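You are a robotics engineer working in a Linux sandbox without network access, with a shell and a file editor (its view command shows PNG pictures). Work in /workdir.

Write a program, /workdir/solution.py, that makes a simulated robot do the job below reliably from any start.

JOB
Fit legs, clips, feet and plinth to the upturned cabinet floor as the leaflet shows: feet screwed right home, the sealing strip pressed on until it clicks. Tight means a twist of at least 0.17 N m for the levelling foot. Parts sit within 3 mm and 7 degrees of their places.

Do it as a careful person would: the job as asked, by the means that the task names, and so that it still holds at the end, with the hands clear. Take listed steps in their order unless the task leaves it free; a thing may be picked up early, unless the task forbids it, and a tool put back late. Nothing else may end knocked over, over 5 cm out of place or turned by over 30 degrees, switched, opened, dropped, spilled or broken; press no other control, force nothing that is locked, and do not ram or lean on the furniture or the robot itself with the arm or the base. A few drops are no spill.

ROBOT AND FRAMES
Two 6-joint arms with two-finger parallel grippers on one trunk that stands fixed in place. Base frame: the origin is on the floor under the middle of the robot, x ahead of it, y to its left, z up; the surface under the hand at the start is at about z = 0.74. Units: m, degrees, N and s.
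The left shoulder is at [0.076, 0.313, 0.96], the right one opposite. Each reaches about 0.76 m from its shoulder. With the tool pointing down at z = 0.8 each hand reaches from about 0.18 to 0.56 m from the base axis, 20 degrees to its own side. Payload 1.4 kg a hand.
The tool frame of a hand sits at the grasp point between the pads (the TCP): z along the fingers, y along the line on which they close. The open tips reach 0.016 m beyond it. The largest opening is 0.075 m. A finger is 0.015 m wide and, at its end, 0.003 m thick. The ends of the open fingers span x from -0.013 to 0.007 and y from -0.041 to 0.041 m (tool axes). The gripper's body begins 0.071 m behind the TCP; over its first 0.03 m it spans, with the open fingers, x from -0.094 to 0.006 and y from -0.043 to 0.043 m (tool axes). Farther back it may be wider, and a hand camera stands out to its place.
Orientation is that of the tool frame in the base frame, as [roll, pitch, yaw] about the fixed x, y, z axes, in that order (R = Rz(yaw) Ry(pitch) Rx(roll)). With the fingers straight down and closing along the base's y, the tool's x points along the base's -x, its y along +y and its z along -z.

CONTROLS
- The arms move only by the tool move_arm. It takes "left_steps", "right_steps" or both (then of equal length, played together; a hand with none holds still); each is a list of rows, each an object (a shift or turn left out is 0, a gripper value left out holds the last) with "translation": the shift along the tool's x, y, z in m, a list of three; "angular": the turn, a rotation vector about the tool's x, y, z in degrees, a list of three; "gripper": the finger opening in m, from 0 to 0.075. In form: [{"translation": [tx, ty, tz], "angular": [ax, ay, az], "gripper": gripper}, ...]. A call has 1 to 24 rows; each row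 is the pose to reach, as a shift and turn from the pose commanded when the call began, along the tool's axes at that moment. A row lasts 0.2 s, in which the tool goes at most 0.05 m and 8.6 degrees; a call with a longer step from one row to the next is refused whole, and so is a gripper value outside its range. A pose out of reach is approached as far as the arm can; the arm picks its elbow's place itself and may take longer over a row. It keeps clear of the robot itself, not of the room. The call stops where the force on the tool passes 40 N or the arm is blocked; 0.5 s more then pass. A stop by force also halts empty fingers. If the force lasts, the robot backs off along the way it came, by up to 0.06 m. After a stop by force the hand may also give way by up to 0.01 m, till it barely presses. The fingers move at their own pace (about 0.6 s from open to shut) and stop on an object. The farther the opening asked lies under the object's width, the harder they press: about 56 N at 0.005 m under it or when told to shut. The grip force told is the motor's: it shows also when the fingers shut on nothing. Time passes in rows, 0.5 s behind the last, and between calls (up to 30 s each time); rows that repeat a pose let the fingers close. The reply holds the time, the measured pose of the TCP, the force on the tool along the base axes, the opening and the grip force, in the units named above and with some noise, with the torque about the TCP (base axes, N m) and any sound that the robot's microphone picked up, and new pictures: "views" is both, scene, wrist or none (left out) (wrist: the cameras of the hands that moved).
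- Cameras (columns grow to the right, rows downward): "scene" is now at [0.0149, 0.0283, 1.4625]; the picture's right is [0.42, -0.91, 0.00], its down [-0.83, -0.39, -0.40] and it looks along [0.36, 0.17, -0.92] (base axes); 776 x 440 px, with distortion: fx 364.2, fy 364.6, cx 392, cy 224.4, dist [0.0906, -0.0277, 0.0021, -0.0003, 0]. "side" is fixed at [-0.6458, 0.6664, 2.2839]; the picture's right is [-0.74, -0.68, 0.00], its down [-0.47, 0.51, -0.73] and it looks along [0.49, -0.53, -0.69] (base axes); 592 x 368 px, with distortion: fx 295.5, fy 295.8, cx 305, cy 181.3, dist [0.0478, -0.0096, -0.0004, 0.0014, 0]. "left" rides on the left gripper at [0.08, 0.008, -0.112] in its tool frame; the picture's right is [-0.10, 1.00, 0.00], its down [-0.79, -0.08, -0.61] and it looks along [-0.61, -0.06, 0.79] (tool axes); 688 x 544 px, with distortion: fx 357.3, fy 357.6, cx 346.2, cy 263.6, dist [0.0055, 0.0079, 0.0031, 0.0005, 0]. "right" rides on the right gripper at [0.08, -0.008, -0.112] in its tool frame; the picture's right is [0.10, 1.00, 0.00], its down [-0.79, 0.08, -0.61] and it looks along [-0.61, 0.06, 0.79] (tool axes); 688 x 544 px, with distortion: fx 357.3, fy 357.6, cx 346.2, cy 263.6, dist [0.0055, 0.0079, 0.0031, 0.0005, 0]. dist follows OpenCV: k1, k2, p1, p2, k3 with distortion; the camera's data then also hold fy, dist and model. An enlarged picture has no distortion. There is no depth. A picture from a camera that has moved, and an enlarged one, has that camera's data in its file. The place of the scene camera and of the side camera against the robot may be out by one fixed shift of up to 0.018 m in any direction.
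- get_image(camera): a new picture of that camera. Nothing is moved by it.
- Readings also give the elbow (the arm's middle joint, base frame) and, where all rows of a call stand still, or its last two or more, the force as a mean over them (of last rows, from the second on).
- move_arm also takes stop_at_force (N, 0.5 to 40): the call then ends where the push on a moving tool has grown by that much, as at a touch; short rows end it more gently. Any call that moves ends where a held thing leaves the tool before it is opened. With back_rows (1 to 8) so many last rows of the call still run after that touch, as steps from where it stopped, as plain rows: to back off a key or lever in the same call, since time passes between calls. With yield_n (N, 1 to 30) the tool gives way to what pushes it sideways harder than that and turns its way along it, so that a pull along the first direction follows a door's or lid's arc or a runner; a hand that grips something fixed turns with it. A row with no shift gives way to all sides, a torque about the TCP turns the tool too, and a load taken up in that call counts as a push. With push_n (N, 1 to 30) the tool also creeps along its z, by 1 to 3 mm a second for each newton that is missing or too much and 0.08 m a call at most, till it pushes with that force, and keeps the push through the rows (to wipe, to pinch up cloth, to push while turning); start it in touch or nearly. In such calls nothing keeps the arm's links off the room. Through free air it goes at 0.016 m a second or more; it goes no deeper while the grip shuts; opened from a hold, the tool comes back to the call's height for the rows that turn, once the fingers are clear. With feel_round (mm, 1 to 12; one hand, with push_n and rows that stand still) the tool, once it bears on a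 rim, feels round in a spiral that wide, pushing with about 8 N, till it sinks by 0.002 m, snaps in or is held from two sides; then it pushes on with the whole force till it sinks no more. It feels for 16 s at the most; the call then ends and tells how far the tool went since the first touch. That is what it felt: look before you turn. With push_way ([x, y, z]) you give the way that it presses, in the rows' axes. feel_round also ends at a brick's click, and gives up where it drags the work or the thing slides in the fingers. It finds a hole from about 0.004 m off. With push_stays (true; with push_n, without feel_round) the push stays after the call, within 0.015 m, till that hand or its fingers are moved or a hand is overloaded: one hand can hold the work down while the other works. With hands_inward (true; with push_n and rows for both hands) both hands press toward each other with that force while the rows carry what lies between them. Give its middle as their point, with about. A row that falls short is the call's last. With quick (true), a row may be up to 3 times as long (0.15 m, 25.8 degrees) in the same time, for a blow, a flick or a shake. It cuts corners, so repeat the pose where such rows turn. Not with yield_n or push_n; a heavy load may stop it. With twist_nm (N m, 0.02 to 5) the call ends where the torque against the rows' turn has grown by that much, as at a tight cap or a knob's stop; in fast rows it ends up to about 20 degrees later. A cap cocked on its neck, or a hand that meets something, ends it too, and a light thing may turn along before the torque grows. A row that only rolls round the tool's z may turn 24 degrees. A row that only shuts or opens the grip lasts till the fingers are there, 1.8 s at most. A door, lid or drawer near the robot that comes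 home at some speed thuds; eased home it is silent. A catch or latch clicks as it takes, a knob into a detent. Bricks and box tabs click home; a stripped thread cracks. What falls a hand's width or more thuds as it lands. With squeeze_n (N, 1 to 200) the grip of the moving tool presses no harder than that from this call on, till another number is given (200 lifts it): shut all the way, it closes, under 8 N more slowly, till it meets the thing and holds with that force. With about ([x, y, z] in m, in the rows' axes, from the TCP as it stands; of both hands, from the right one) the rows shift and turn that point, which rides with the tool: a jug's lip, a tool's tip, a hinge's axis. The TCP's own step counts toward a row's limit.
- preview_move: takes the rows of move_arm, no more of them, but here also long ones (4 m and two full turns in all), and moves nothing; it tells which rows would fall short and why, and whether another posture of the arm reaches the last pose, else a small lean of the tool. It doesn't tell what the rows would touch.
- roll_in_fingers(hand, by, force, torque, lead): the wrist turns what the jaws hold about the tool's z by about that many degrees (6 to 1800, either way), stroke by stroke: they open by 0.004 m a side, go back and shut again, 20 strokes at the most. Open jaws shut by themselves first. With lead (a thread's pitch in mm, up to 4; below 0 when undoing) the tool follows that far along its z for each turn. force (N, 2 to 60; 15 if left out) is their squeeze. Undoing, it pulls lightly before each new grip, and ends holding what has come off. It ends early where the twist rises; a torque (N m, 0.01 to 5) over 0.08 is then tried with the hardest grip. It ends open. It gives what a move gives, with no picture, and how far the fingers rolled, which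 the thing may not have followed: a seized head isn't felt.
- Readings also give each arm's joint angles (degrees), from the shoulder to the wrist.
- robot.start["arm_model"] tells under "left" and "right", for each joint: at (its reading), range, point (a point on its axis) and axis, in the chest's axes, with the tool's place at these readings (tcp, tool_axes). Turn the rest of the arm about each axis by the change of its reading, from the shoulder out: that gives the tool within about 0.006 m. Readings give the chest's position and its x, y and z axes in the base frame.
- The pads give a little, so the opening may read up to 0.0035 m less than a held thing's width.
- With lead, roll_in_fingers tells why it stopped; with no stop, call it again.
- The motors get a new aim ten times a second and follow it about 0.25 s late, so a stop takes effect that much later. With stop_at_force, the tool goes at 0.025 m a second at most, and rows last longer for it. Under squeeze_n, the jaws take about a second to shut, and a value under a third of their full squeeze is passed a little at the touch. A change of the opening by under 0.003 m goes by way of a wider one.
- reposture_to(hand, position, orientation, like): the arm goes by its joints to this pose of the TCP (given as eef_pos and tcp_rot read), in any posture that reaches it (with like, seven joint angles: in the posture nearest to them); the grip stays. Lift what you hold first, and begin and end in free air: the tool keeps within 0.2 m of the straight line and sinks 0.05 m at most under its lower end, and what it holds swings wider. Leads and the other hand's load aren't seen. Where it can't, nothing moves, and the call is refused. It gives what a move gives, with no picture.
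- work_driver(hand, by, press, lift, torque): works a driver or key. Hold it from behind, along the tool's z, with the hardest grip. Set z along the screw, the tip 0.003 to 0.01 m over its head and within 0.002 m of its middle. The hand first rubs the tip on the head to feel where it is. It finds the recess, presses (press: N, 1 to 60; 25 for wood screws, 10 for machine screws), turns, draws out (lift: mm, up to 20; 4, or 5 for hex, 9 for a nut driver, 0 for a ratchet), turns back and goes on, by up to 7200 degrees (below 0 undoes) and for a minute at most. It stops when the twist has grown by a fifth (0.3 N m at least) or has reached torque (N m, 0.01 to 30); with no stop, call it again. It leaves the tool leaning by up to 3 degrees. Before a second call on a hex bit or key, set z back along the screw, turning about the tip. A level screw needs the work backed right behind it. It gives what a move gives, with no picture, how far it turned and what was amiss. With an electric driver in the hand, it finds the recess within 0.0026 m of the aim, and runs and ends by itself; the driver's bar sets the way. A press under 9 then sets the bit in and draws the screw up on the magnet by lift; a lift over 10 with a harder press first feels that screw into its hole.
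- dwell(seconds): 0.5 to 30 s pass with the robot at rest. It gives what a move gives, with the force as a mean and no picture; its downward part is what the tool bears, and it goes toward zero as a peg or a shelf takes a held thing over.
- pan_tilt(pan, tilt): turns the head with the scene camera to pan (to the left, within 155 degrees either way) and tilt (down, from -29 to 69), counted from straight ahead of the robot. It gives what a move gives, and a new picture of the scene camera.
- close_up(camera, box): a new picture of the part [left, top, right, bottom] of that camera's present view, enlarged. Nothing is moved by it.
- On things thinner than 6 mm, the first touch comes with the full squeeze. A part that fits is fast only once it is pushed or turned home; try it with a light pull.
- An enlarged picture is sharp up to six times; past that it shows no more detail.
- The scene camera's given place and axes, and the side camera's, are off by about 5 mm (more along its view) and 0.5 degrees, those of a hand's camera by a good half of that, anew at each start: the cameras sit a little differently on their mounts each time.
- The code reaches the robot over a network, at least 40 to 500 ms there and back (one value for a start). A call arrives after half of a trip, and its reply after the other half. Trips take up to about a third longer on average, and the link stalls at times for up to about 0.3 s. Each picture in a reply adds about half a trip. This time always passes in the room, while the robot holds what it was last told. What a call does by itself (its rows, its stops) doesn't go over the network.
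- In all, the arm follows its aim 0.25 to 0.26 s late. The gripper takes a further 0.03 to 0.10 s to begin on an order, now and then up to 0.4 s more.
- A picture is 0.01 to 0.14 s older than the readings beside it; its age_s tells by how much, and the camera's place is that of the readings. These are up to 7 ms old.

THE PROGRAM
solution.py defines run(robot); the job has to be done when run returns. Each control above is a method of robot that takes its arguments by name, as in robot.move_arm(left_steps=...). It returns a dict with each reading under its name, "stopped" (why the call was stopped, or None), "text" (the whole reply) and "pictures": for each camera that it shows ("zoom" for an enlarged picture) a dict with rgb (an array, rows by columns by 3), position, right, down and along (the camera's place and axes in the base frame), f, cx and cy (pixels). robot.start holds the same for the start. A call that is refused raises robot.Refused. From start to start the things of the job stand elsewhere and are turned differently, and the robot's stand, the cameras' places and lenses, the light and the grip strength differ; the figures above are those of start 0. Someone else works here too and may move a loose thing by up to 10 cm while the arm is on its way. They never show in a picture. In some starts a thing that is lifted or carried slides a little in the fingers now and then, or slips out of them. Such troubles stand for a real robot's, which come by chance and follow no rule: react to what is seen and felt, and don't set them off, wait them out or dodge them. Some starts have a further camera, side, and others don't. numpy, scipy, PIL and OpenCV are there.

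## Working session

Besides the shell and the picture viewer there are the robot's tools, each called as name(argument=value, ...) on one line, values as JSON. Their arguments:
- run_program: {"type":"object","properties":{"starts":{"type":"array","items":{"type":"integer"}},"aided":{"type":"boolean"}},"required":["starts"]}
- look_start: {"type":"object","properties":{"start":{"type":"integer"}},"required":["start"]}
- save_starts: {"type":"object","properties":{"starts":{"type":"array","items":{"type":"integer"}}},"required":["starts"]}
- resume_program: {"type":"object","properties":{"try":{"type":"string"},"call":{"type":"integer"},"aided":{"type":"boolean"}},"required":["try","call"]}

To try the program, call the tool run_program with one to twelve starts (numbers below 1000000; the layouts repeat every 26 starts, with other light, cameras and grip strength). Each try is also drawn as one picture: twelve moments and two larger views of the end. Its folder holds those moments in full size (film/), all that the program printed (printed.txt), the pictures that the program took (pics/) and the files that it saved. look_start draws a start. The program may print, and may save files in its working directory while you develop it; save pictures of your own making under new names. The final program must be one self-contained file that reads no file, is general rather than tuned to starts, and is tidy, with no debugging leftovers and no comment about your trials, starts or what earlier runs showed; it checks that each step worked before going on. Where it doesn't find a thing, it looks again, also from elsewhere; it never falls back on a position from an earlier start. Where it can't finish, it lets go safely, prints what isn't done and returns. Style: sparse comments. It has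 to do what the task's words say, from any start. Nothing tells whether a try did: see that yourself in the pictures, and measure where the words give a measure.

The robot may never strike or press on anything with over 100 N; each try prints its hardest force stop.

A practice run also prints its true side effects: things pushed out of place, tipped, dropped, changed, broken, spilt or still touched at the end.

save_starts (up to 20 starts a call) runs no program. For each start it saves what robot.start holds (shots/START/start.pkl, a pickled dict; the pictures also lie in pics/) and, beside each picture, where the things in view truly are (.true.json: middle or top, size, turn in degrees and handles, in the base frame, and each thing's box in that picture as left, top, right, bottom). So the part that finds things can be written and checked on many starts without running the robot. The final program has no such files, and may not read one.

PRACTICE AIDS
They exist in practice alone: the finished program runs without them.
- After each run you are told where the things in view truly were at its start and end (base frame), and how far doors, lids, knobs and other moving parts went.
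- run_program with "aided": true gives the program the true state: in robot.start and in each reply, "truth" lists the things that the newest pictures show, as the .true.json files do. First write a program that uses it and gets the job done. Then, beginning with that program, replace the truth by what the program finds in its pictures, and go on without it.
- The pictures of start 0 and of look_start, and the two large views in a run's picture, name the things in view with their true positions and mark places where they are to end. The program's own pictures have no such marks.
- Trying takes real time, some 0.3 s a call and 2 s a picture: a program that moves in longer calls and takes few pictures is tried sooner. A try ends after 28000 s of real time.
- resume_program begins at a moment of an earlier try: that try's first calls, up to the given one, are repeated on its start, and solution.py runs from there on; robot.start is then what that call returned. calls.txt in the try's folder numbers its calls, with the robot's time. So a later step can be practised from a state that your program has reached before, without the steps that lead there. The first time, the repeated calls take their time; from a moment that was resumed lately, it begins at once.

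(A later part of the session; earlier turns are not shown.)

```bash
cd /workdir; cat src/plan.py; cat exp/dry.py; cat tools/dryall.sh
```

```text
# ---------------------------------------------------------------- grasps and paths

def hand_probe():
    """Points on the hand: place (mm), the finger they ride on, how far open, and the room they need (mm)."""
    rows = []
    heights, *outline = np.array(FINGER[::-1]).T
    for z in (14.7, 7, -3, -15, -28, -42, -49, -55, -69):
        a, b, thick = (np.interp(z, heights, part) for part in outline)
        for x, side in itertools.product(np.linspace(a, b, int((b - a) / (7 - z / 8)) + 2), (-1, 1)):
            need = max(0, -z / 10)
            rows += [(x, 0, z, side, 0, need), (x, side * thick, z, side, 1, need)]
    for x, y in itertools.product(np.linspace(-94, 8, 6), np.linspace(-1, 1, 5)):
        rows += [(x, 45 * y, -69, 0, 0, 8), (x, 62 * y, -102, 0, 0, 10)]
    for z, t in itertools.product((-125, -160, -195), np.arange(6) * math.pi / 3):
        rows.append((-44 + 36 * math.cos(t), 36 * math.sin(t), z, 0, 0, 12))
    rows += [(x, y, z, 0, 0, 8) for x, y, z in itertools.product((64, 98), (-22, 0, 22), (-96, -130))]
    rows += [(x, 0, -118, 0, 0, 10) for x in (20, 42)]
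    return np.array(rows, float)


PROBE = hand_probe()
NEED = PROBE[:, 5] * MM
PLAY_ROOM = 0.012
TIP = np.array([0, 0, 0.0147])


def hand_points(width, opening, probe=PROBE):
    """The probe's points in the tool's frame, for fingers that sweep between two widths."""
    width, opening = np.asarray(width)[..., None], np.asarray(opening)[..., None]
    return probe[:, :3] * MM + (probe[:, 3] * np.where(probe[:, 4], opening, width) / 2)[..., None] * [0, 1, 0]


@functools.lru_cache(None)
def surface(shape, step=0.012):
    """Points along the edges of a shape, and across it."""
    points = np.concatenate([shape.lines[:, :3], shape.corners, shape.centres])
    return points[np.unique((points / step).round(), axis=0, return_index=True)[1]]


def fewest(costs, count):
    order = np.argsort(costs)[:count]
    return order[np.isfinite(costs[order])]


class Grasps:
    """Ways to hold a part: the tool's pose in the part's frame, the width between the pads, and a cost.
    The hand, so far open, may start askew of that pose; the part then turns to it as the fingers shut."""

    def __init__(self, poses, widths, costs, starts, openings):
        self.poses, self.widths, self.costs, self.starts, self.openings = poses, widths, costs, starts, openings

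    def __getitem__(self, index):
        return Grasps(*(values[index] for values in vars(self).values()))

    def __add__(self, other):
        return Grasps(*map(np.concatenate, zip(vars(self).values(), vars(other).values())))

    def dearer(self, costs):
        return Grasps(self.poses, self.widths, self.costs + costs, self.starts, self.openings)

    def best(self, count, chance=0):
        return self[fewest(self.costs + chance * DICE.random(len(self.costs)), count)]

    def play(self, shape):
        """The room between the open fingers and the part; 0 where the hand, open or shut, would be in its way."""
        solids = Solids([Frame(np.eye(4), None, shape)])
        shut, wide = (solids.distance(carried(poses, hand_points(widths, widths)).reshape(-1, 3), 0.01).reshape(-1, len(PROBE))
                      for poses, widths in ((self.poses, self.widths + 0.002), (self.starts, self.openings)))
        return wide.min(1).clip(0) * (shut > np.where(PROBE[:, 3], 0, 0.004)).all(1)


def grasp_table(rows):
    """Grasps from rows of: a spot between the pads, the hand's turn and tilt, the TCP's depth short of it, width, cost."""
    rows = np.array(rows, float)
    turn, tilt, depth, width, cost = rows.T[3:]
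    poses = np.tile(np.eye(4), (len(rows), 1, 1))
    poses[:, :3, :3] = Rotation.from_euler('yz', np.column_stack([180 - tilt, turn]), degrees=True).as_matrix()
    poses[:, :3, 3] = (rows[:, :3] - depth[:, None] * poses[:, :3, 2]) * MM
    return Grasps(poses, width * MM, cost, poses.copy(), width * MM + PLAY_ROOM)


@functools.lru_cache(None)
def usual_grasps(shape):
    every, turns, tilts = itertools.product, range(0, 360, 15), range(-180, 180, 15)

    def slant(tilt):
        return (math.sin(math.radians(tilt)) / 0.8) ** 2

    if shape is LEG:
        rows = [(0, 0, 66, turn, tilt, depth, 27.8, depth / 12 + (tilt / 70) ** 2)
                for turn, tilt, depth in every(turns, tilts, (1, 8)) if abs(tilt) <= (135 if depth > 1 else 60)]
    elif shape is CLIP:
        rows = [(0, -5.65 * ends, z, turn, tilt, 7, 40 + 11.3 * ends, ends + abs(z - 10) / 5 + slant(tilt))
                for (turn, ends), tilt, z in every(((0, 1), (90, 0), (180, 1), (270, 0)), range(-180, 180, 10), (3, 6, 8, 10, 12, 14, 17))]
    elif shape is FOOT:
        rows = [(0, 0, z, turn, tilt, depth, 49, (min(abs(tilt), 90) / 70) ** 2 + (z - 24) / 2)
                for turn, tilt, (z, depth) in every(turns, tilts, ((24, 3), (26, 8))) if z == 24 or abs(tilt) < 90]
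        rows += [(0, 0, 10, turn, tilt, 8, 36.1, 1) for turn, tilt in every(turns, tilts) if abs(tilt) >= 135]
    elif shape is PLINTH:
        rows = [(x, -8, z, turn, tilt, 0, 16, (x / 50) ** 2 + slant(tilt))
                for turn, tilt, x, z in every((0, 180), tilts, range(-135, 136, 15), (14, 86)) if (abs(tilt) <= 90) == (z > 50)]
    else:
        rows = [(x, 0, z, turn, tilt, 9, 22.6, (x / 70) ** 2 + abs(z - 7) / 4 + slant(tilt))
                for turn, tilt, x, z in every((0, 180), tilts, range(-100, 101, 25), (5, 7, 9))]
    grasps = grasp_table(rows)
    return grasps[grasps.play(shape) > 0]


@functools.lru_cache(None)
def alike(shape):
    """Which usual grasp each one becomes when the part is turned to where it looks the same."""
    poses = usual_grasps(shape).poses
    tree = KDTree(poses.reshape(-1, 16))
    return np.array([tree.query((same @ poses).reshape(-1, 16))[1] for same in SAME[shape]])


# Where else a part can be pinched: a box of spots, the hand's turns, the width, whether that is a square's, the skew.
ROUND = range(0, 360, 2)
PINCHES = {
    LEG: [((0, 0, 50), (0, 0, 78), ROUND, 27.8, 0, 5), ((0, 0, 85), (0, 0, 91), ROUND, 21.7, 0, 4),
          ((0, 0, 24), (0, 0, 40), ROUND, 30, 1, 5), ((0, 0, 6), (0, 0, 13), ROUND, 22.1, 1, 5)],
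    CLIP: [((0, -12, 7), (0, 12, 13), (90, 270), 40, 0, 9), ((-3, -5.65, 7), (3, -5.65, 13), (0, 180), 51.3, 0, 7)],
    FOOT: [((0, 0, 23), (0, 0, 25), ROUND, 49, 0, 5), ((0, 0, 6), (0, 0, 13), ROUND, 36.1, 0, 5)],
    PLINTH: [((-140, -8, z - 6), (140, -8, z + 6), (0, 180), 16, 0, 2) for z in (16, 84)]
    + [((x, 5, 22), (x, 7, 52), (90, 270), 29.2, 0, 3) for x in (-105, 105)],
    STRIP: [((-120, 0, 6), (120, 0, 8), (0, 180), 22.6, 0, 3)]}


def odd_grasps(part, terrain, seed):
    """Many more grasps, for a part that is hard to get at: those from above whose fingertips are free."""
    dice, rows, skews, count = np.random.default_rng(seed), [], [], 120000 // len(PINCHES[part.shape])
    for low, high, turns, width, square, skew in PINCHES[part.shape]:
        spots, turn, depth = dice.uniform(low, high, (count, 3)), dice.choice(turns, count), dice.uniform(0, 16, count)
        lever = np.linalg.norm(spots * MM - part.shape.middle, axis=1) / part.shape.radius
        skews.append(dice.normal(0, skew, (count, 3)) * [1, 0, 1])
        cornered = square * abs(np.sin(np.radians(2 * turn)))
        cost = 3 + (depth / 10) ** 4 + 6 * lever ** 2 + 6 * cornered ** 2 + (skews[-1] ** 2).sum(1) / skew ** 2 / 3
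        rows.append(np.column_stack([spots, turn, dice.uniform(-180, 180, count), depth, width * np.sqrt(1 + cornered), cost]))
    grasps = grasp_table(np.concatenate(rows))
    grasps.starts[:, :3, :3] = grasps.poses[:, :3, :3] @ Rotation.from_rotvec(np.concatenate(skews), True).as_matrix()
    grasps.starts[:, :3, 3] += 0.008 * (grasps.poses - grasps.starts)[:, :3, 2]
    grasps.openings = grasps.widths + dice.uniform(0.005, 0.02, len(grasps.widths))
    grasps = grasps[grasps.starts[:, :3, 2] @ part.pose[2, :3] < 0]
    tips = carried(part.pose @ grasps.starts, hand_points(grasps.widths, grasps.openings, PROBE[PROBE[:, 2] > 14]))
    return grasps[(terrain.height(tips) < tips[..., 2]).all(1)]


class Terrain:
    """The height of all that stands on the table, also widened by each of several margins."""

    CELL, CORNER, SIZE = 0.002, np.array([-0.2, -0.75]), np.array([560, 880])
    MARGINS = np.array([0, 1, 2, 3, 5, 7, 10, 14]) * CELL

    def __init__(self, bodies, overhead):
        self.overhead = Solids(overhead)
        height = np.full(self.SIZE, TABLE_Z, np.float32)
        for body in bodies:
            T = body.pose
            for planes, (_, corners) in zip(body.shape.planes @ inv(T), body.shape.solids):
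                cells = self.cells(apply(T, corners))
                (x0, y0), (x1, y1) = cells.min(0), cells.max(0) + 1
                x, y = (self.CORNER[i] + self.CELL * np.arange(a, b) for i, (a, b) in enumerate(((x0, x1), (y0, y1))))
                top, bottom = 9.0, -9.0
                for a, b, c, d in planes[planes[:, :3].any(1)]:
                    level = (0.0004 - d - a * x[:, None] - b * y) / (c if abs(c) > 1e-6 else 1e-6)
                    top, bottom = (top, np.maximum(bottom, level)) if c < -1e-6 else (np.minimum(top, level), bottom)
                np.maximum(height[x0:x1, y0:y1], np.where(top > bottom, top, 0), out=height[x0:x1, y0:y1])
        layers = [height]
        for step in range(1, 15):
            height = cv2.dilate(height, cv2.getStructuringElement(cv2.MORPH_RECT if step % 2 else cv2.MORPH_CROSS, (3, 3)))
            if np.isclose(self.MARGINS, step * self.CELL).any():
                layers.append(height)
        self.layers = np.stack(layers, -1)

    def cells(self, points):
        return np.clip(np.rint((points[..., :2] - self.CORNER) / self.CELL).astype(int), 0, self.SIZE - 1)

    def height(self, points, layer=0):
        cells = self.cells(points)
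        return self.layers[cells[..., 0], cells[..., 1], layer]

    def room(self, points, need):
        """The least level room round each set of points beyond what they need; below 0 where they touch."""
        free = (self.height(points, slice(None)) < (points[..., 2] - need - 0.0015)[..., None]).sum(-1)
        return np.minimum((np.append(-0.004, self.MARGINS)[free] - need).min(-1), self.headroom(points))

    def headroom(self, points):
        """The least room that each set of points keeps from the walls and the robot itself."""
        return self.overhead.distance(points.reshape(-1, 3), 0.06).reshape(points.shape[:-1]).min(-1, initial=1) - 0.022


def way_out(poses):
    """The direction in which the open hand leaves a grasp: upward between the pads' planes, or backward."""
    closing = poses[..., :3, 1]
    up = UP - closing * closing[..., 2:]
    return unit(np.where(abs(closing[..., 2:]) < 0.5, up, -poses[..., :3, 2]))


def pose_costs(arm, poses, widths, openings, terrain, rise):
    """How awkward each tool pose is for the arm; infinite where it is out of reach or touches something."""
    out = way_out(poses)
    raised = poses.copy()
    raised[:, :3, 3] += rise * out
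    g, room = arm.roughly(poses)
    room = np.minimum(room, arm.roughly(raised)[1] + 2)
    gazing_off = np.clip(poses[:, 2, :3] @ [-0.61, 0, 0.79] + 0.6, 0, 0.6)
    costs = np.where(room > 3, 12 / np.maximum(room, 3) + (g[:, 4] / 1.2) ** 2 + 6 * gazing_off, np.inf)
    some = np.flatnonzero(room > 3)
    for chunk in np.array_split(some, len(some) // 400 + 1):
        points = carried(poses[chunk], hand_points(widths[chunk], openings[chunk]))
        free = np.minimum(terrain.room(points, NEED), terrain.room(arm.motor(g[chunk]), 0.012))
        slanted = np.flatnonzero((out[chunk, 2] < 0.98) & (free >= 0))
        for share in (0.4, 1.0):
            moved = points[slanted] + share * rise * out[chunk][slanted, None]
            free[slanted] = np.minimum(free[slanted], terrain.room(moved, NEED))
        costs[chunk] += np.where(free >= 0, 0.008 / np.maximum(free, 0.0007), np.inf)
    return costs


def find_path(arm, goal, terrain, load=None, opening=OPEN):
    """Joint goals that lead to the goal clear of the terrain, and how deep the best way still cuts in."""
    points, start = hand_points(opening, opening)[::2], arm.goal
    berth = np.full(4 + len(points), 0.035)
    if load is not None:
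        points = np.concatenate([points, held := apply(load.local, surface(load.shape))])
        berth = np.append(berth, 0.03 + 0.17 * np.linalg.norm(held, axis=1))

    def cut(path):
        steps = np.concatenate([np.linspace(a, b, int(abs(b - a).max() / 0.05) + 2) for a, b in zip(path, path[1:])])
        poses, _, joints = chain(arm.hand, steps + arm.errors[ZERO])
        spots = np.concatenate([arm.motor(steps), carried(arm.base @ poses, points)], 1)
        links = np.concatenate([joints[:, 2:5], (joints[:, 2:3] + joints[:, 3:4]) / 2], 1) - 0.04 * UP
        depth = np.maximum((terrain.height(spots, 4) + 0.01 - spots[..., 2]).max(1),
                           (terrain.height(links, 7) - links[..., 2]).max(1))
        close = np.maximum((terrain.height(spots, 7) + berth - spots[..., 2]).max(1), 0)
        headroom = np.minimum(terrain.headroom(spots), terrain.headroom(links[:, 1:3] + 0.04 * UP) - 0.03)
        depth = np.maximum(depth, 0.01 - headroom)
        hard = np.maximum((terrain.height(spots, 1) - spots[..., 2]).max(1), -headroom - 0.01).clip(0)
        return (300 * np.clip(depth, 0, 0.03).sum() + 30 * np.minimum(close, 0.05).sum() + 20 * (hard > 0).sum()
                + np.maximum(spots[..., 2].min(1) - 0.92, 0).sum() * (load is not None)), hard.max()

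    def raised(g, rise, back):
        T = chain(arm.hand, g)[0]
        higher, room = inverse(arm.hand, shifted(T, rise * UP - back * unit((T[:3, 3] - root(arm.hand)) * [1, 1, 0])))
        return higher if room > 1 else g - [0, 2.2 * rise, 0, 0, 0, 0]

    paths = [[start, goal]]
    for rise, back in ((0.04, 0), (0.08, 0), (0.08, 0.06), (0.14, 0.03), (0.2, 0.08)):
        first, last = raised(start, rise, back), raised(goal, rise, back)
        paths += [[start, first, goal], [start, last, goal], [start, first, last, goal],
                  [start, raised((start + goal) / 2, rise, back), goal],
                  [start, first, raised((start + goal) / 2, rise + 0.04, back + 0.03), last, goal]]

    def length(path):
        return np.linalg.norm(np.diff(path, axis=0) * [1.5, 1.5, 1.5, 0.7, 0.7, 0.5], axis=1).sum()

    def detour(path):
        i = DICE.integers(1, len(path))
        via = path[i - 1] + DICE.random() * (path[i] - path[i - 1]) + DICE.normal(0, 0.4 * DICE.random(), 6)
        return path[:i] + [np.clip(via, LOW + 0.03, HIGH - 0.03)] + path[i + (i < len(path) - 1 and DICE.random() < 0.5):]

    least, depth, best = np.inf, 0, None
    for _ in range(15):
        for path in sorted(paths, key=length):
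            if length(path) < least:
                cost, deep = cut(path)
                if length(path) + cost < least:
                    least, depth, best = length(path) + cost, deep, path
        if depth <= 0:
            break
        paths = [detour(best) for _ in range(40)]
    return best[1:], depth


def viewpoints(arm, points, worth, distance, terrain, solids, clear=0.03):
    """The tool poses from which the hand's camera sees the most worth of these points, each with its score."""
    count = 4000
    aims = points[DICE.choice(len(points), count, p=worth / worth.sum())]
    back = unit(UP + DICE.normal(size=(count, 3)) * [0.45, 0.45, 0])
    right = unit(np.cross(DICE.normal(size=(count, 3)), back))
    cameras = np.tile(np.eye(4), (count, 1, 1))
    cameras[:, :3, :3] = np.stack([right, np.cross(right, back), -back], -1) @ rx(-19)
    cameras[:, :3, 3] = aims + back * distance * DICE.uniform(0.85, 1.2, (count, 1))
    g, room = arm.roughly(cameras @ arm.tool.local)
    good = np.flatnonzero(room > 8)
    spots = np.concatenate([arm.motor(g[good]), carried(cameras[good] @ arm.tool.local, hand_points(OPEN, OPEN)[::2])], 1)
    good = good[(terrain.room(spots, clear) > -clear + 0.02) & (terrain.headroom(spots) > 0.02)]
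    if not len(good):
        return []
    q = carried(np.linalg.inv(cameras[good]), points)
    u, v = q[..., 0] / np.maximum(q[..., 2], 0.01), q[..., 1] / np.maximum(q[..., 2], 0.01)
    seen = (abs(u) < 0.85) & (abs(v) < 0.62) & (v < -0.2 + 2 * np.maximum(abs(u) - 0.3, 0))
    sharp = np.minimum(distance / np.linalg.norm(q, axis=-1), 1) ** 2
    fresh = np.minimum(np.linalg.norm(cameras[good, :3, 3] - arm.camera.pose[:3, 3], axis=1) / 0.12, 1)
    scores = (seen * sharp) @ worth * fresh / (1 + 0.1 * np.linalg.norm(g[good] - arm.goal, axis=1))
    options = []
    for i in np.argsort(-scores)[:60]:
        sight = points - cameras[good[i], :3, 3]
        open_view = seen[i] & (solids.cast(cameras[good[i], :3, 3], unit(sight))[0] > np.linalg.norm(sight, axis=1) - 0.01)
        options.append((scores[i] * (open_view @ worth) / (seen[i] @ worth + 1e-9), cameras[good[i]] @ arm.tool.local))
    return sorted(options, key=lambda option: -option[0])
exec(open('/workdir/exp/lib.py').read())
import inspect
class Dry:
    class Refused(Exception): pass
    def __init__(s): s.n=0; s.last={'t':0}; s.truth=[]; s.floor=None; s.t=0; s.tot=0
    def bind(s,job):
        s.job=job; s.T={h:chain(h,a.sent)[0] for h,a in job.world.arms.items()}; s.w={h:a.width for h,a in job.world.arms.items()}
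    def reply(s,stopped=None):
        r={'t':s.t,'stopped':stopped,'text':'','pictures':{}}
        for h,T in s.T.items():
            r.update({h+'_eef_pos':T[:3,3],h+'_tcp_rot':Rotation.from_matrix(T[:3,:3]).as_euler('xyz',degrees=True),h+'_ft_force':[0,0,0],h+'_moment':[0,0,0.6*(s.tot>1090)],h+'_width':s.w[h],h+'_grasp_force':0,h+'_joint angles':[0]*7})
        s.n+=1; s.last=r; return r
    def reposture_to(s,hand,position,orientation,like):
        s.T[hand]=pose(Rotation.from_euler('xyz',orientation,degrees=True).as_matrix(),position); return s.reply()
    def move_arm(s,**kw):
        h='left' if 'left_steps' in kw else 'right'; rows=kw[h+'_steps']; T0=s.T[h]; s.t+=0.5; assert 1<=len(rows)<=24
        for r in rows:
            T=twisted(T0,np.r_[np.radians(r['angular']),r['translation']]); d,a=gap(s.T[h],T); assert d<0.05 and a<8.6; s.T[h]=T; s.t+=0.2
            if inverse(h,T)[1]<-1.2: print('   !!! out of range',h,np.degrees(inverse(h,T)[0]),[f.function for f in inspect.stack()[1:7]]); break
            if s.w[h]==0.047: s.tot+=a
            if 'gripper' in r:
                s.w[h]=r['gripper']
                if r['gripper']==0:
                    for f in inspect.stack(0):
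                        if f.function=='shut': s.w[h]=f.frame.f_locals['grasp'].widths-0.002
                        if f.function=='screw': s.w[h]=0.047
                        if f.function=='scoop': s.w[h]=0.015
                        if f.function=='recover': s.w[h]=s.job.world.arms[h].width
        if 'twist_nm' not in kw and not any(f.function=='screw' for f in inspect.stack(0)): s.tot=0
        return s.reply()
World.look=lambda *a:None; World.examine=lambda *a:2; World.check_load=lambda *a:None; World.views_of=lambda *a:[]; World.refit=lambda *a:(1,1)
World.survey=lambda s:[s.park(a) for a in s.arms.values()]
_scr=Job.screw
def screw(s,slot): DEV.robot.tot=0; return _scr(s,slot)
Job.screw=screw
QUIET=len(sys.argv)>2
if QUIET:
    _L=LOG
    def LOG(*a):
        if a[0]=='travel':
            if float(a[-1].split()[1])>0: _L(*a)
        elif a[0] in ('TROUBLE','SCREW') or (a[0]=='DELIVER' and (len({o[0] for o in a[3]})>1 or min(o[1] for o in a[3])>12)) or (a[0]=='FETCH' and float(a[4].split()[1])>14): _L(*a[:5])
path=sorted(glob.glob(f'/workdir/runs/{sys.argv[1]}/cp*.pkl'))[0] if '.pkl' not in sys.argv[1] else '/workdir/runs/'+sys.argv[1]
r=DEV.robot=Dry(); DEV.shots=False; job=restore(r,path); r.bind(job); World.clearness=lambda *a:1; DEV.world=job.world
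if os.environ.get('SKIP'):
    for sl in job.slots[:10]:
        if sl.part is None: sl.fill(job.world.loose(sl.shape)[0])
        sl.part.local=sl.seat; sl.done=True
if os.environ.get('HOOK'): exec(open(os.environ['HOOK']).read())
t=time.time(); job.run(); print(sys.argv[1],'calls',r.n,'sim %.0f cpu %.0f'%(r.t,time.time()-t))
#!/bin/bash
cd /workdir; for r in "$@"; do echo $r; done | xargs -P2 -I{} sh -c 'python3 exp/dry.py {} q 2>&1 | sed "s/  */ /g" | cut -c1-150 > out/dry_{}.txt'
for r in "$@"; do cat out/dry_$r.txt | grep -v "SCREW\|All parts\|FETCH" ; done
```

```bash
cd /workdir; cat src/arm.py; cat src/find.py | sed -n 1,120p
```

```text
# ---------------------------------------------------------------- the arms

SIDE = {'left': -1.0, 'right': 1.0}
LOW = np.radians([-140, -88, 14, -88, -88, -118])
HIGH = np.radians([140, 118, 175, 88, 88, 118])
UPPER, FORE, BEND, WRIST = 0.264, 0.25224, math.radians(13.76), 0.074
TOOL = np.array([0.0439, 0.0, 0.166])
LINKS = [[((-55, 55), (-55, 55), (-70, 310))], [((-48, 48), (-48, 48), (-45, 285))],
         [((-45, 45), (-45, 45), (-35, 110)), ((-100, -45), (-35, 35), (39, 109))]]
OPEN = 0.075
SLACK = np.radians([0.04, 0.15, 0.12, 0.45, 0.35, 0.55])
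STIFFNESS = np.array([350, 350, 450, 33, 33, 33])

# What an arm's readings may be out by: the lean and place of its base, each joint's zero, its give
# under weight and its play, the camera's seat, and a remainder that changes as the arm moves.
LEAN, PLACE, ZERO, GIVE, PLAY, SEAT, REST = (slice(*s) for s in (
    (0, 2), (2, 5), (5, 11), (11, 17), (17, 23), (23, 29), (29, 35)))
ERRORS, DOUBT = np.zeros(35), np.zeros(35)
ERRORS[GIVE], ERRORS[PLAY] = np.radians([0, 0.03, 0.05, 0.5, 0.4, 0.1]), math.radians(-0.06)
DOUBT[LEAN], DOUBT[PLACE], DOUBT[ZERO] = math.radians(0.8), 0.012, np.radians([1.2, 1, 1, 2.2, 2, 2])
DOUBT[GIVE], DOUBT[PLAY] = np.radians([0.01, 0.04, 0.08, 0.35, 0.3, 0.2]), math.radians(0.05)
DOUBT[SEAT], DOUBT[REST] = np.diag(spreads(0.3, (1.6, 1.6, 3.2))) ** 0.5, np.diag(spreads(0.12, 0.5)) ** 0.5


def root(hand):
    return np.array([0.06, -0.3 * SIDE[hand], 0.96])


def chain(hand, g):
    """The tool's pose, and the axis and a point of each joint, for one or many sets of joint angles."""
    turn, lift, elbow, wrist, yaw, roll = np.moveaxis(np.asarray(g)[..., None], -2, 0)
    out = np.concatenate([np.cos(turn), np.sin(turn), 0 * turn], -1)
    across = np.concatenate([-np.sin(turn), np.cos(turn), 0 * turn], -1)
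    links = [np.sin(t) * out + np.cos(t) * UP for t in (lift, lift + elbow - BEND, lift + elbow + wrist)]
    points = [root(hand) + 0 * out]
    for link in (0.02 * out, UPPER * links[0], FORE * links[1], WRIST * links[2], 0 * out):
        points.append(points[-1] + link)
    x = np.cross(across, links[2])
    y, z = np.cos(yaw) * across + np.sin(yaw) * links[2], np.cos(yaw) * links[2] - np.sin(yaw) * across
    T = np.zeros(out.shape[:-1] + (4, 4))
    T[..., :3, :3] = np.stack([np.cos(roll) * x + np.sin(roll) * y, np.cos(roll) * y - np.sin(roll) * x, z], -1)
    T[..., :3, 3], T[..., 3, 3] = points[5] + T[..., :3, :3] @ TOOL, 1
    return T, np.stack([UP + 0 * out, across, across, across, x, z], -2), np.stack(points, -2)


def inverse(hand, T):
    """Joint angles for one or many tool poses, and how many degrees they keep from their limits."""
    R = T[..., :3, :3]
    w = T[..., :3, 3] - R @ TOOL - root(hand)
    turn = np.arctan2(w[..., 1], w[..., 0])
    c, s = np.cos(turn)[..., None], np.sin(turn)[..., None]
    out, across = R[..., 0, :] * c + R[..., 1, :] * s, R[..., 1, :] * c - R[..., 0, :] * s
    pitch = np.arctan2(out[..., 2], R[..., 2, 2]) % (2 * math.pi)
    pitch = np.where(pitch > 5.3, pitch - 2 * math.pi, pitch)
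    r, h = np.hypot(w[..., 0], w[..., 1]) - 0.02 - WRIST * np.sin(pitch), w[..., 2] - WRIST * np.cos(pitch)
    cosine = (r * r + h * h - UPPER ** 2 - FORE ** 2) / (2 * UPPER * FORE)
    bend = np.arccos(np.clip(cosine, -1, 1))
    lift = np.arctan2(r, h) - np.arctan2(FORE * np.sin(bend), UPPER + FORE * np.cos(bend))
    g = np.stack([turn, lift, bend + BEND, pitch - lift - bend - BEND,
                  -np.arcsin(np.clip(across[..., 2], -1, 1)), np.arctan2(across[..., 0], across[..., 1])], -1)
    room = np.degrees(np.minimum(g - LOW, HIGH - g))
    room[..., 2] = np.minimum(room[..., 2], 200 * (1 - cosine) - 4)
    room[..., 0] = np.minimum(room[..., 0], 500 * (np.hypot(w[..., 0], w[..., 1]) - 0.09))
    return g, room.min(-1)


def jacobian(axes, points, p):
    """Turn and shift at point p for each joint, in the base's axes."""
    return np.concatenate([axes, np.cross(axes, p - points)], 1).T


def weight_torques(hand, g):
    T, axes, points = chain(hand, g)
    masses = [(1.3, points[1:3].mean(0)), (1.0, points[2:4].mean(0)), (0.5, points[3:5].mean(0)),
              (0.9, points[5] + T[:3, :3] @ [0.005, 0, 0.05])]
    return sum(-9.8 * mass * jacobian(axes, points, p)[5] * (np.arange(6) <= i + 1 + (i == 3))
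               for i, (mass, p) in enumerate(masses))


def read_pose(reply, hand):
    turn = Rotation.from_euler('xyz', reply[hand + '_tcp_rot'], degrees=True)
    return pose(turn.as_matrix(), reply[hand + '_eef_pos'])


class Trouble(Exception):
    """A step did not go as it should."""


class Stopped(Trouble):
    """The robot ended a move early."""


class Arm:
    """One arm. Poses are true ones: its pictures teach it what its readings are out by."""

    def __init__(self, robot, hand):
        self.robot, self.hand = robot, hand
        self.errors, self.spread = ERRORS.copy(), np.diag(DOUBT ** 2)
        self.mount = inv(read_pose(robot.start, hand)) @ camera_pose(robot.start['pictures'][hand])
        self.camera = Frame(np.eye(4))
        self.tool = Frame(inv(self.mount), self.camera, HAND)
        self.lens = View(robot.start['pictures'][hand], self.camera)
        self.fingers = [Frame(np.eye(4), self.tool, finger_shape(side)) for side in (-1, 1)]
        self.links = [Frame(np.eye(4), None, block_shape(ROBOT, *blocks)) for blocks in LINKS]
        self.bodies = [self.tool] + self.fingers + self.links
        self.load, self.grasp, self.mishaps, self.exit, self.heard, self.partner = None, None, 0, [], '', None
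        self.way, self.lead, self.trim, self.adrift = np.zeros(6), np.zeros(6), np.zeros(6), True
        self.g = self.goal = self.sent = self.seen_at = inverse(hand, read_pose(robot.start, hand))[0]
        self.read(robot.start)

    def read(self, reply):
        g = inverse(self.hand, read_pose(reply, self.hand))[0]
        lag, moved = self.sent - g, g - self.g
        self.way = np.where(abs(moved) > 0.003, np.sign(np.where(abs(lag) > 0.002, lag, moved)), self.way)
        self.g, self.reply, self.picture = g, reply, reply.get('pictures', {}).get(self.hand)
        self.width, self.grip_force = reply[self.hand + '_width'], reply[self.hand + '_grasp_force']
        self.force, self.moment = (np.array(reply[self.hand + key]) for key in ('_ft_force', '_moment'))
        self.place_hand()

    def place_hand(self):
        mount = twisted(self.mount, self.errors[SEAT])
        self.camera.local, self.tool.local = self.truly(self.g, self.way) @ mount, inv(mount)
        for side, finger in zip((-1, 1), self.fingers):
            finger.local = at(0, side * self.width / 2 / MM)
        _, axes, points = chain(self.hand, self.g + self.errors[ZERO])
        for link, a, b in zip(self.links, points[1:], points[2:]):
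            link.local = self.base @ pose(np.stack([np.cross(axes[1], unit(b - a)), axes[1], unit(b - a)], 1), a)

    @property
    def pose(self):
        return self.tool.pose

    @property
    def base(self):
        return pose(rot([*self.errors[LEAN], 0]), root(self.hand) + self.errors[PLACE]) @ pose(None, -root(self.hand))

    def is_near(self, T):
        distance, turn = gap(self.pose, T)
        return distance < 0.022 and turn < 20

    def excess(self, g, way):
        return self.errors[ZERO] + self.errors[GIVE] * weight_torques(self.hand, g) + self.errors[PLAY] * way

    def truly(self, g, way=0):
        return twisted(self.base @ chain(self.hand, g + self.excess(g, way))[0], self.errors[REST])

    def roughly(self, T):
        """Joint readings for many true poses, and their room, leaving out the small errors."""
        g, room = inverse(self.hand, inv(self.base) @ T)
        g = g - self.errors[ZERO]
        return g, np.minimum(room, np.degrees(np.minimum(g - LOW, HIGH - g).min(-1)))

    def bones(self, T):
        """Points along the arm from the elbow to the wrist, with the tool at T."""
        points = apply(self.base, chain(self.hand, g := self.solve(T))[2])
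        return np.vstack([np.linspace(points[2], points[3], 6), points[4], (points[4] + 2 * self.motor(g).mean(0)) / 3])

    def motor(self, g):
        """The corners of the motor that stands out from the wrist, for one or many sets of joint readings."""
        _, axes, points = chain(self.hand, g + self.errors[ZERO])
        out, across = axes[..., 4:5, :], axes[..., 3:4, :]
        corners = across * [[1], [1], [-1], [-1]] + np.cross(out, across) * [[1], [-1], [1], [-1]]
        return apply(self.base, points[..., 4:5, :] - 0.1 * out + 0.034 * corners)

    def solve(self, T, way=0):
        true = inverse(self.hand, inv(self.base) @ T @ inv(twisted(np.eye(4), self.errors[REST])))[0]
        return true - self.excess(true - self.errors[ZERO], way)

    def sensitivity(self):
        """How the camera's pose, in its own axes, goes with the errors."""
        C = inv(self.base) @ self.camera.pose
        _, axes, points = chain(self.hand, self.g + self.excess(self.g, self.way))
        own = np.kron(np.eye(2), C[:3, :3].T)
        joints = own @ jacobian(axes, points, C[:3, 3])
        T = inv(self.base) @ self.pose
        return np.hstack([own @ jacobian(np.eye(3)[:2], root(self.hand), C[:3, 3]), own[:, 3:], joints,
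                          joints * weight_torques(self.hand, self.g), joints * self.way, np.eye(6),
                          own @ jacobian(T[:3, :3].T, T[:3, 3], C[:3, 3]), own[:, 3:] @ T[:3, :3]])

    def expect_camera(self):
        kept = math.exp(-0.03 - np.linalg.norm(self.g - self.seen_at) / 0.5)
        self.errors[REST] *= kept
        self.spread[REST] *= kept
        self.spread[:, REST] *= kept
        self.spread[REST, REST] += np.diag((1 - kept ** 2) * DOUBT[REST] ** 2)
        self.seen_at = self.g
        self.place_hand()
        J = self.sensitivity()
        self.camera.expect(J @ self.spread @ J.T)
        self.gain = self.spread @ J.T @ self.camera.weight

    def learn(self):
        """Takes the camera's fitted pose into the errors."""
        fitted, gain, before = self.camera.local, self.gain, self.camera.weight
        news = np.linalg.inv(self.camera.spread) - before
        news = news @ np.linalg.inv(np.eye(6) + spreads(0.06, 0.2) @ news)
        self.spread = self.spread - gain @ (np.linalg.inv(before) - np.linalg.inv(before + news)) @ gain.T
        self.spread = (self.spread + self.spread.T) / 2
        for _ in range(3):
            self.place_hand()
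            self.errors = self.errors + gain @ twist(self.camera.local, fitted)
        self.place_hand()

    def send(self, aims, grip=None, pace=1.0, **options):
        """Moves through the joint aims, at a share of the full pace."""
        rows, last = [], self.sent
        for aim in np.clip(aims, LOW - 0.015, HIGH + 0.015):
            count = 1
            while True:
                steps = last + np.arange(count + 1)[:, None] / count * (aim - last)
                poses = chain(self.hand, steps)[0]
                load = max(max(d / 0.047, a / 8.2) for d, a in map(gap, poses, poses[1:]))
                load = max(load, abs(steps[1] - last).max() / 0.19) / pace
                if load <= 1:
                    break
                count = max(count + 1, int(count * load))
            rows += zip(steps[1:], poses[1:])
            last = aim
        while rows:
            start, steps, way = chain(self.hand, self.sent)[0], [], [self.sent]
            for g, T in rows[:24]:
                step = twist(start, T)
                if np.linalg.norm(step[:3]) > 2.6:
                    break
                steps.append({'translation': step[3:].tolist(), 'angular': np.degrees(step[:3]).tolist()})
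                if grip is not None:
                    steps[-1]['gripper'] = float(np.clip(grip, 0, OPEN))
                way.append(g)
            rows, self.sent = rows[len(steps):], way[-1]
            asked = {key: value for key, value in options.items() if key != 'views' or not rows}
            self.read(self.robot.move_arm(**{self.hand + '_steps': steps}, **asked))
            self.heard += self.reply['text'].lower()
            short = 'out of reach' in self.reply['text'] or gap(*chain(self.hand, [self.g, self.sent])[0])[0] > 0.035
            if self.reply['stopped'] or short:
                reached = np.linalg.norm(way - self.g, axis=1).argmin()
                self.exit = self.exit or [self.truly(way[max(reached - 1, 0)])]
                self.partner.read(self.reply)
                for arm in (self, self.partner):
                    arm.sent, arm.goal, arm.trim, arm.adrift = arm.g, arm.g, np.zeros(6), True
                raise Stopped(f"the {self.hand} arm stopped: {self.reply['stopped'] or 'out of reach'}")
            if self.load is not None and self.width < 0.006:
                raise Trouble(f'the {NAME[self.load.shape]} slipped out of the hand')

    def anchor(self):
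        """Makes the robot's commanded pose a known one again. Needs free air."""
        T = chain(self.hand, self.g)[0]
        angles = Rotation.from_matrix(T[:3, :3]).as_euler('xyz', degrees=True)
        try:
            reply = self.robot.reposture_to(hand=self.hand, position=T[:3, 3].tolist(), orientation=angles.tolist(),
                                            like=self.reply[self.hand + '_joint angles'])
        except self.robot.Refused:
            return
        self.sent = self.goal = self.g
        self.trim, self.adrift = np.zeros(6), False
        self.read(reply)

    def aims(self, goals):
        """Joint aims for these joint goals, led by what the joints' friction holds back."""
        aims, turned = [], self.goal
        for g in goals:
            moving = abs(g - turned) > 0.0026
            self.lead = np.where(moving, np.sign(g - turned), self.lead)
            turned = np.where(moving | (self.lead * (g - turned) > 0), g, turned)
            aims.append(g + self.lead * (SLACK - self.errors[PLAY]) + self.trim)
        self.goal = turned
        return aims

    def follow(self, poses, grip=None, rest=1, **options):
        aims = self.aims([self.solve(T) for T in poses])
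        self.send(aims + aims[-1:] * rest, grip, **options)

    def line(self, T, step=0.012, **options):
        start = self.truly(self.goal)
        distance, turn = gap(start, T)
        count = int(max(distance / step, turn / (step * 250))) + 1
        self.follow([blend(start, T, (i + 1) / count) for i in range(count)], **options)

    def correct(self, T, point, share=0.75):
        """Trims the three big joints by the miss of a point of the tool. Returns the miss."""
        spot = apply(self.pose, point)
        miss = apply(T, point) - spot
        J = jacobian(*chain(self.hand, self.g)[1:], spot)[3:, :3]
        self.trim[:3] = np.clip(self.trim[:3] + share * np.linalg.solve(J.T @ J + 0.001 * np.eye(3), J.T @ miss),
                                -0.02, 0.02)
        return miss

    def steer(self, poses, point=(0, 0, 0)):
        """Creeps through poses in free air, so that the joints keep their way while it trims. Returns the last miss."""
        for T in poses:
            self.line(T, 0.006)
            miss = self.correct(T, point)
        return miss

    def press(self, T, force, point=(0, 0, 0), **options):
        """Holds the pose while a point of the tool pushes with this force on what stops it."""
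        aim = self.aims([self.solve(T)])[0]
        give = jacobian(*chain(self.hand, aim)[1:], apply(T, point))[3:].T @ force / STIFFNESS
        self.send([aim + give * share for share in (0.3, 0.6, 0.85, 1, 1)], **options)

    def grip(self, width, **options):
        self.send([self.sent] * 2, width, **options)

    def settle(self, T, point=(0, 0, 0), within=0.0006):
        """Works a point of the tool to its place in free air."""
        for _ in range(4):
            miss = apply(T, point) - apply(self.pose, point)
            if np.linalg.norm(miss * [1, 1, 0.5]) < within:
                break
            self.correct(T, point)
            self.follow([T])

    def hold(self, part, grasp):
        part.parent, part.local, self.load, self.grasp = self.tool, inv(grasp), part, grasp
        part.expect(spreads((1.5, 4, 1.5), (2.5, 1, 2.5), part.local) + spreads((0.01, 0.01, 10 * (part.shape is LEG) + 0.01), 0.01))

    def withdraw(self, **options):
        """Leaves the place where it worked by the way noted for that."""
        while self.exit:
            self.line(self.exit.pop(), 0.008, **({} if self.exit else options))
        if self.adrift:
            self.anchor()


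# ---------------------------------------------------------------- finding things

PLAN_CELL, PLAN_CORNER, PLAN_SIZE = 0.004, np.array([0.0, -0.8]), (260, 450)


def mosaic(whole, tiles, frame):
    """One sharp view made of enlarged parts of a picture."""
    f = np.median([tile['f'] for tile in tiles])
    low = np.min([-np.array([t['cx'], t['cy']]) / t['f'] for t in tiles], 0)
    high = np.max([(np.array(t['rgb'].shape[1::-1]) - [t['cx'], t['cy']]) / t['f'] for t in tiles], 0)
    size, centre = ((high - low) * f).astype(int), -low * f

    def warped(view, image):
        k = view.f / f
        return cv2.warpAffine(image, np.column_stack([np.diag(k), view.c - k * (centre - 0.5)]), tuple(size),
                              flags=cv2.INTER_LINEAR | cv2.WARP_INVERSE_MAP)

    coarse = warped(whole, whole.rgb)
    rgb = coarse.copy()
    for tile in (View(tile, frame) for tile in tiles):
        sharp, inside = warped(tile, tile.rgb), warped(tile, np.full(tile.rgb.shape[:2], 255, np.uint8)) == 255
        plain = inside & (coarse.max(-1) < 235) & (coarse.max(-1) > 30)
        gain = coarse[plain].mean(0) / sharp[plain].mean(0) if plain.any() else 1
        rgb[inside] = np.where(sharp[inside] > 250, 255, np.minimum(sharp[inside] * gain, 255))
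    return View({'rgb': rgb, 'f': f, 'cx': centre[0], 'cy': centre[1]}, frame)


def plan_view(view, z):
    """The tones of a picture, laid out as seen from above on the plane at this height."""
    cells = np.stack(np.meshgrid(*map(np.arange, PLAN_SIZE), indexing='ij'), -1)
    pixels = view.project(np.concatenate([PLAN_CORNER + PLAN_CELL * cells, np.full(PLAN_SIZE + (1,), z)], -1))[0]
    return view.tone(pixels, 2)


def match_plan(plan, shape, turns, paint, method):
    """The pose on the table at which a flat shape, painted by its materials, is most like the plan view."""
    half = int(shape.radius / PLAN_CELL) + 4
    cells = np.stack(np.meshgrid(*[np.arange(-half, half + 1)] * 2, indexing='ij'), -1).reshape(-1, 2)
    solids = Solids([Frame(np.eye(4), None, shape)])
    hit = solids.cast(5 * UP, unit(np.column_stack([cells * PLAN_CELL, np.full(len(cells), -5.0)])))[1]
    hit = hit.reshape(2 * half + 1, -1)
    drawn = paint[np.where(hit < 0, TABLE, solids.materials[hit])].astype(np.float32)
    mask = cv2.dilate((hit >= 0).astype(np.uint8), np.ones((7, 7)))
    best = (-1, 0, 0, 0)
    for turn in turns:
        M = cv2.getRotationMatrix2D((half, half), turn, 1)
        score = cv2.matchTemplate(plan, cv2.warpAffine(drawn, M, mask.shape), method,
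                                  mask=cv2.warpAffine(mask, M, mask.shape, flags=cv2.INTER_NEAREST))
        _, top, _, (j, i) = cv2.minMaxLoc(np.where(np.isfinite(score), score, 0))
        best = max(best, (top, turn, i, j))
    _, turn, i, j = best
    return pose(rz(turn), [*(PLAN_CORNER + PLAN_CELL * np.array([i + half, j + half])), TABLE_Z])


def level(turn, shift):
    """The spread of a thing that lies flat on the table."""
    return spreads((0.01, 0.01, turn), (shift, shift, 0.01))


def families(step, span, *leans):
    return [[rz(turn) @ lean for turn in range(0, span, step)] for lean in leans]


I3 = np.eye(3)
COUNT = {PLINTH: 1, STRIP: 1, LEG: 4, FOOT: 4, CLIP: 2}
SAME = {LEG: [pose(rz(turn)) for turn in range(0, 360, 90)], FOOT: [pose(rz(turn)) for turn in range(0, 360, 15)],
        CLIP: [at(), at(z=20) @ pose(ry(180))], PLINTH: [at()], STRIP: [at(), pose(rz(180))], LEAFLET: [at()]}
RESTS = {
    LEG: families(18, 90, I3, rx(180)) + families(15, 360, ry(94), ry(76), ry(104)) + families(45, 360, ry(20)),
    FOOT: [[I3], [rx(180)]] + families(30, 360, ry(23), ry(70)),
    CLIP: families(15, 360, I3, rx(22), rx(-22), ry(22), ry(-22), ry(90)),
    PLINTH: families(6, 360, I3, rx(10), rx(-10), rx(90), rx(-90)),
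    STRIP: families(4, 180, I3, rx(180)) + families(4, 360, rx(90)),
    LEAFLET: [[rz(turn) for turn in range(-130, -49, 4)]]}
LOOKALIKES = {
    LEG: [rz(30), rz(60), rx(180), rx(180) @ rz(45)],
    FOOT: [rx(180)],
    CLIP: [rz(90), rz(180), rz(270)],
    PLINTH: [ry(180), rz(180), rx(180)],
    STRIP: [rx(180)],
    LEAFLET: []}


class Study:
    """A view at half size, with how well each material suits each pixel and what is known to be there."""

    def __init__(self, view, bodies):
        self.view = view
        tone = view.tones[2].copy()
        label = render(view, bodies + view.hiders, 2)[1]
        excess, known = tone - TONES[label], np.isin(label, (TABLE, WOOD))
        cast = np.median(excess[known if known.sum() > 1500 else label != ROBOT], 0)
        known = (known & (np.linalg.norm((excess - cast)[..., 1:], axis=-1) < 0.05)).astype(np.float32)
        light, weight = (cv2.GaussianBlur(image, (0, 0), 14) for image in (known * (excess - cast)[..., 0], known))
        tone[..., 0] -= light / (weight + 0.03)
        self.odds = likelihoods(tone - cast)
        # A black part beside the wood takes on its tint.
        np.maximum(self.odds[BLACK], self.odds[WOOD], out=self.odds[BLACK], where=view.tones[2][..., 0] - cast[0] < -1.3)
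        self.anything = np.maximum(self.odds[[WOOD, BROWN, ORANGE, TABLE]].max(0) - 1.5, self.odds[[BLACK, GREY]].max(0) - 3)
        self.odds = self.odds.astype(np.float16)
        self.explain(bodies)

    def explain(self, bodies):
        self.near, self.label = render(self.view, bodies + self.view.hiders, 2)
        blind = cv2.dilate(np.isin(self.label, (ROBOT, UNKNOWN)).astype(np.uint8), np.ones((7, 7)))
        self.open, self.plain = (blind == 0).astype(np.float32), self.anything.copy()
        for material in set(np.unique(self.label)) - {ROBOT, UNKNOWN}:
            there = cv2.dilate((self.label == material).astype(np.uint8), np.ones((3, 3))) > 0
            self.plain[there] = np.maximum(self.plain, self.odds[material])[there]

    def evidence(self, material):
        """From -1 to 1: whether this material suits each pixel better than what is known to be there."""
        return np.clip((self.odds[material] - self.plain) / 1.5, -1, 1) * self.open

    def shows(self, points):
        pixels, depth = self.view.project(points)
        column, row = np.clip(pixels // 2, 0, np.array(self.near.shape[::-1]) - 1).astype(int).T
        return self.view.inside(pixels, 15) & (self.near[row, column] * (depth - 0.015) < 1) & (depth > 0)
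```

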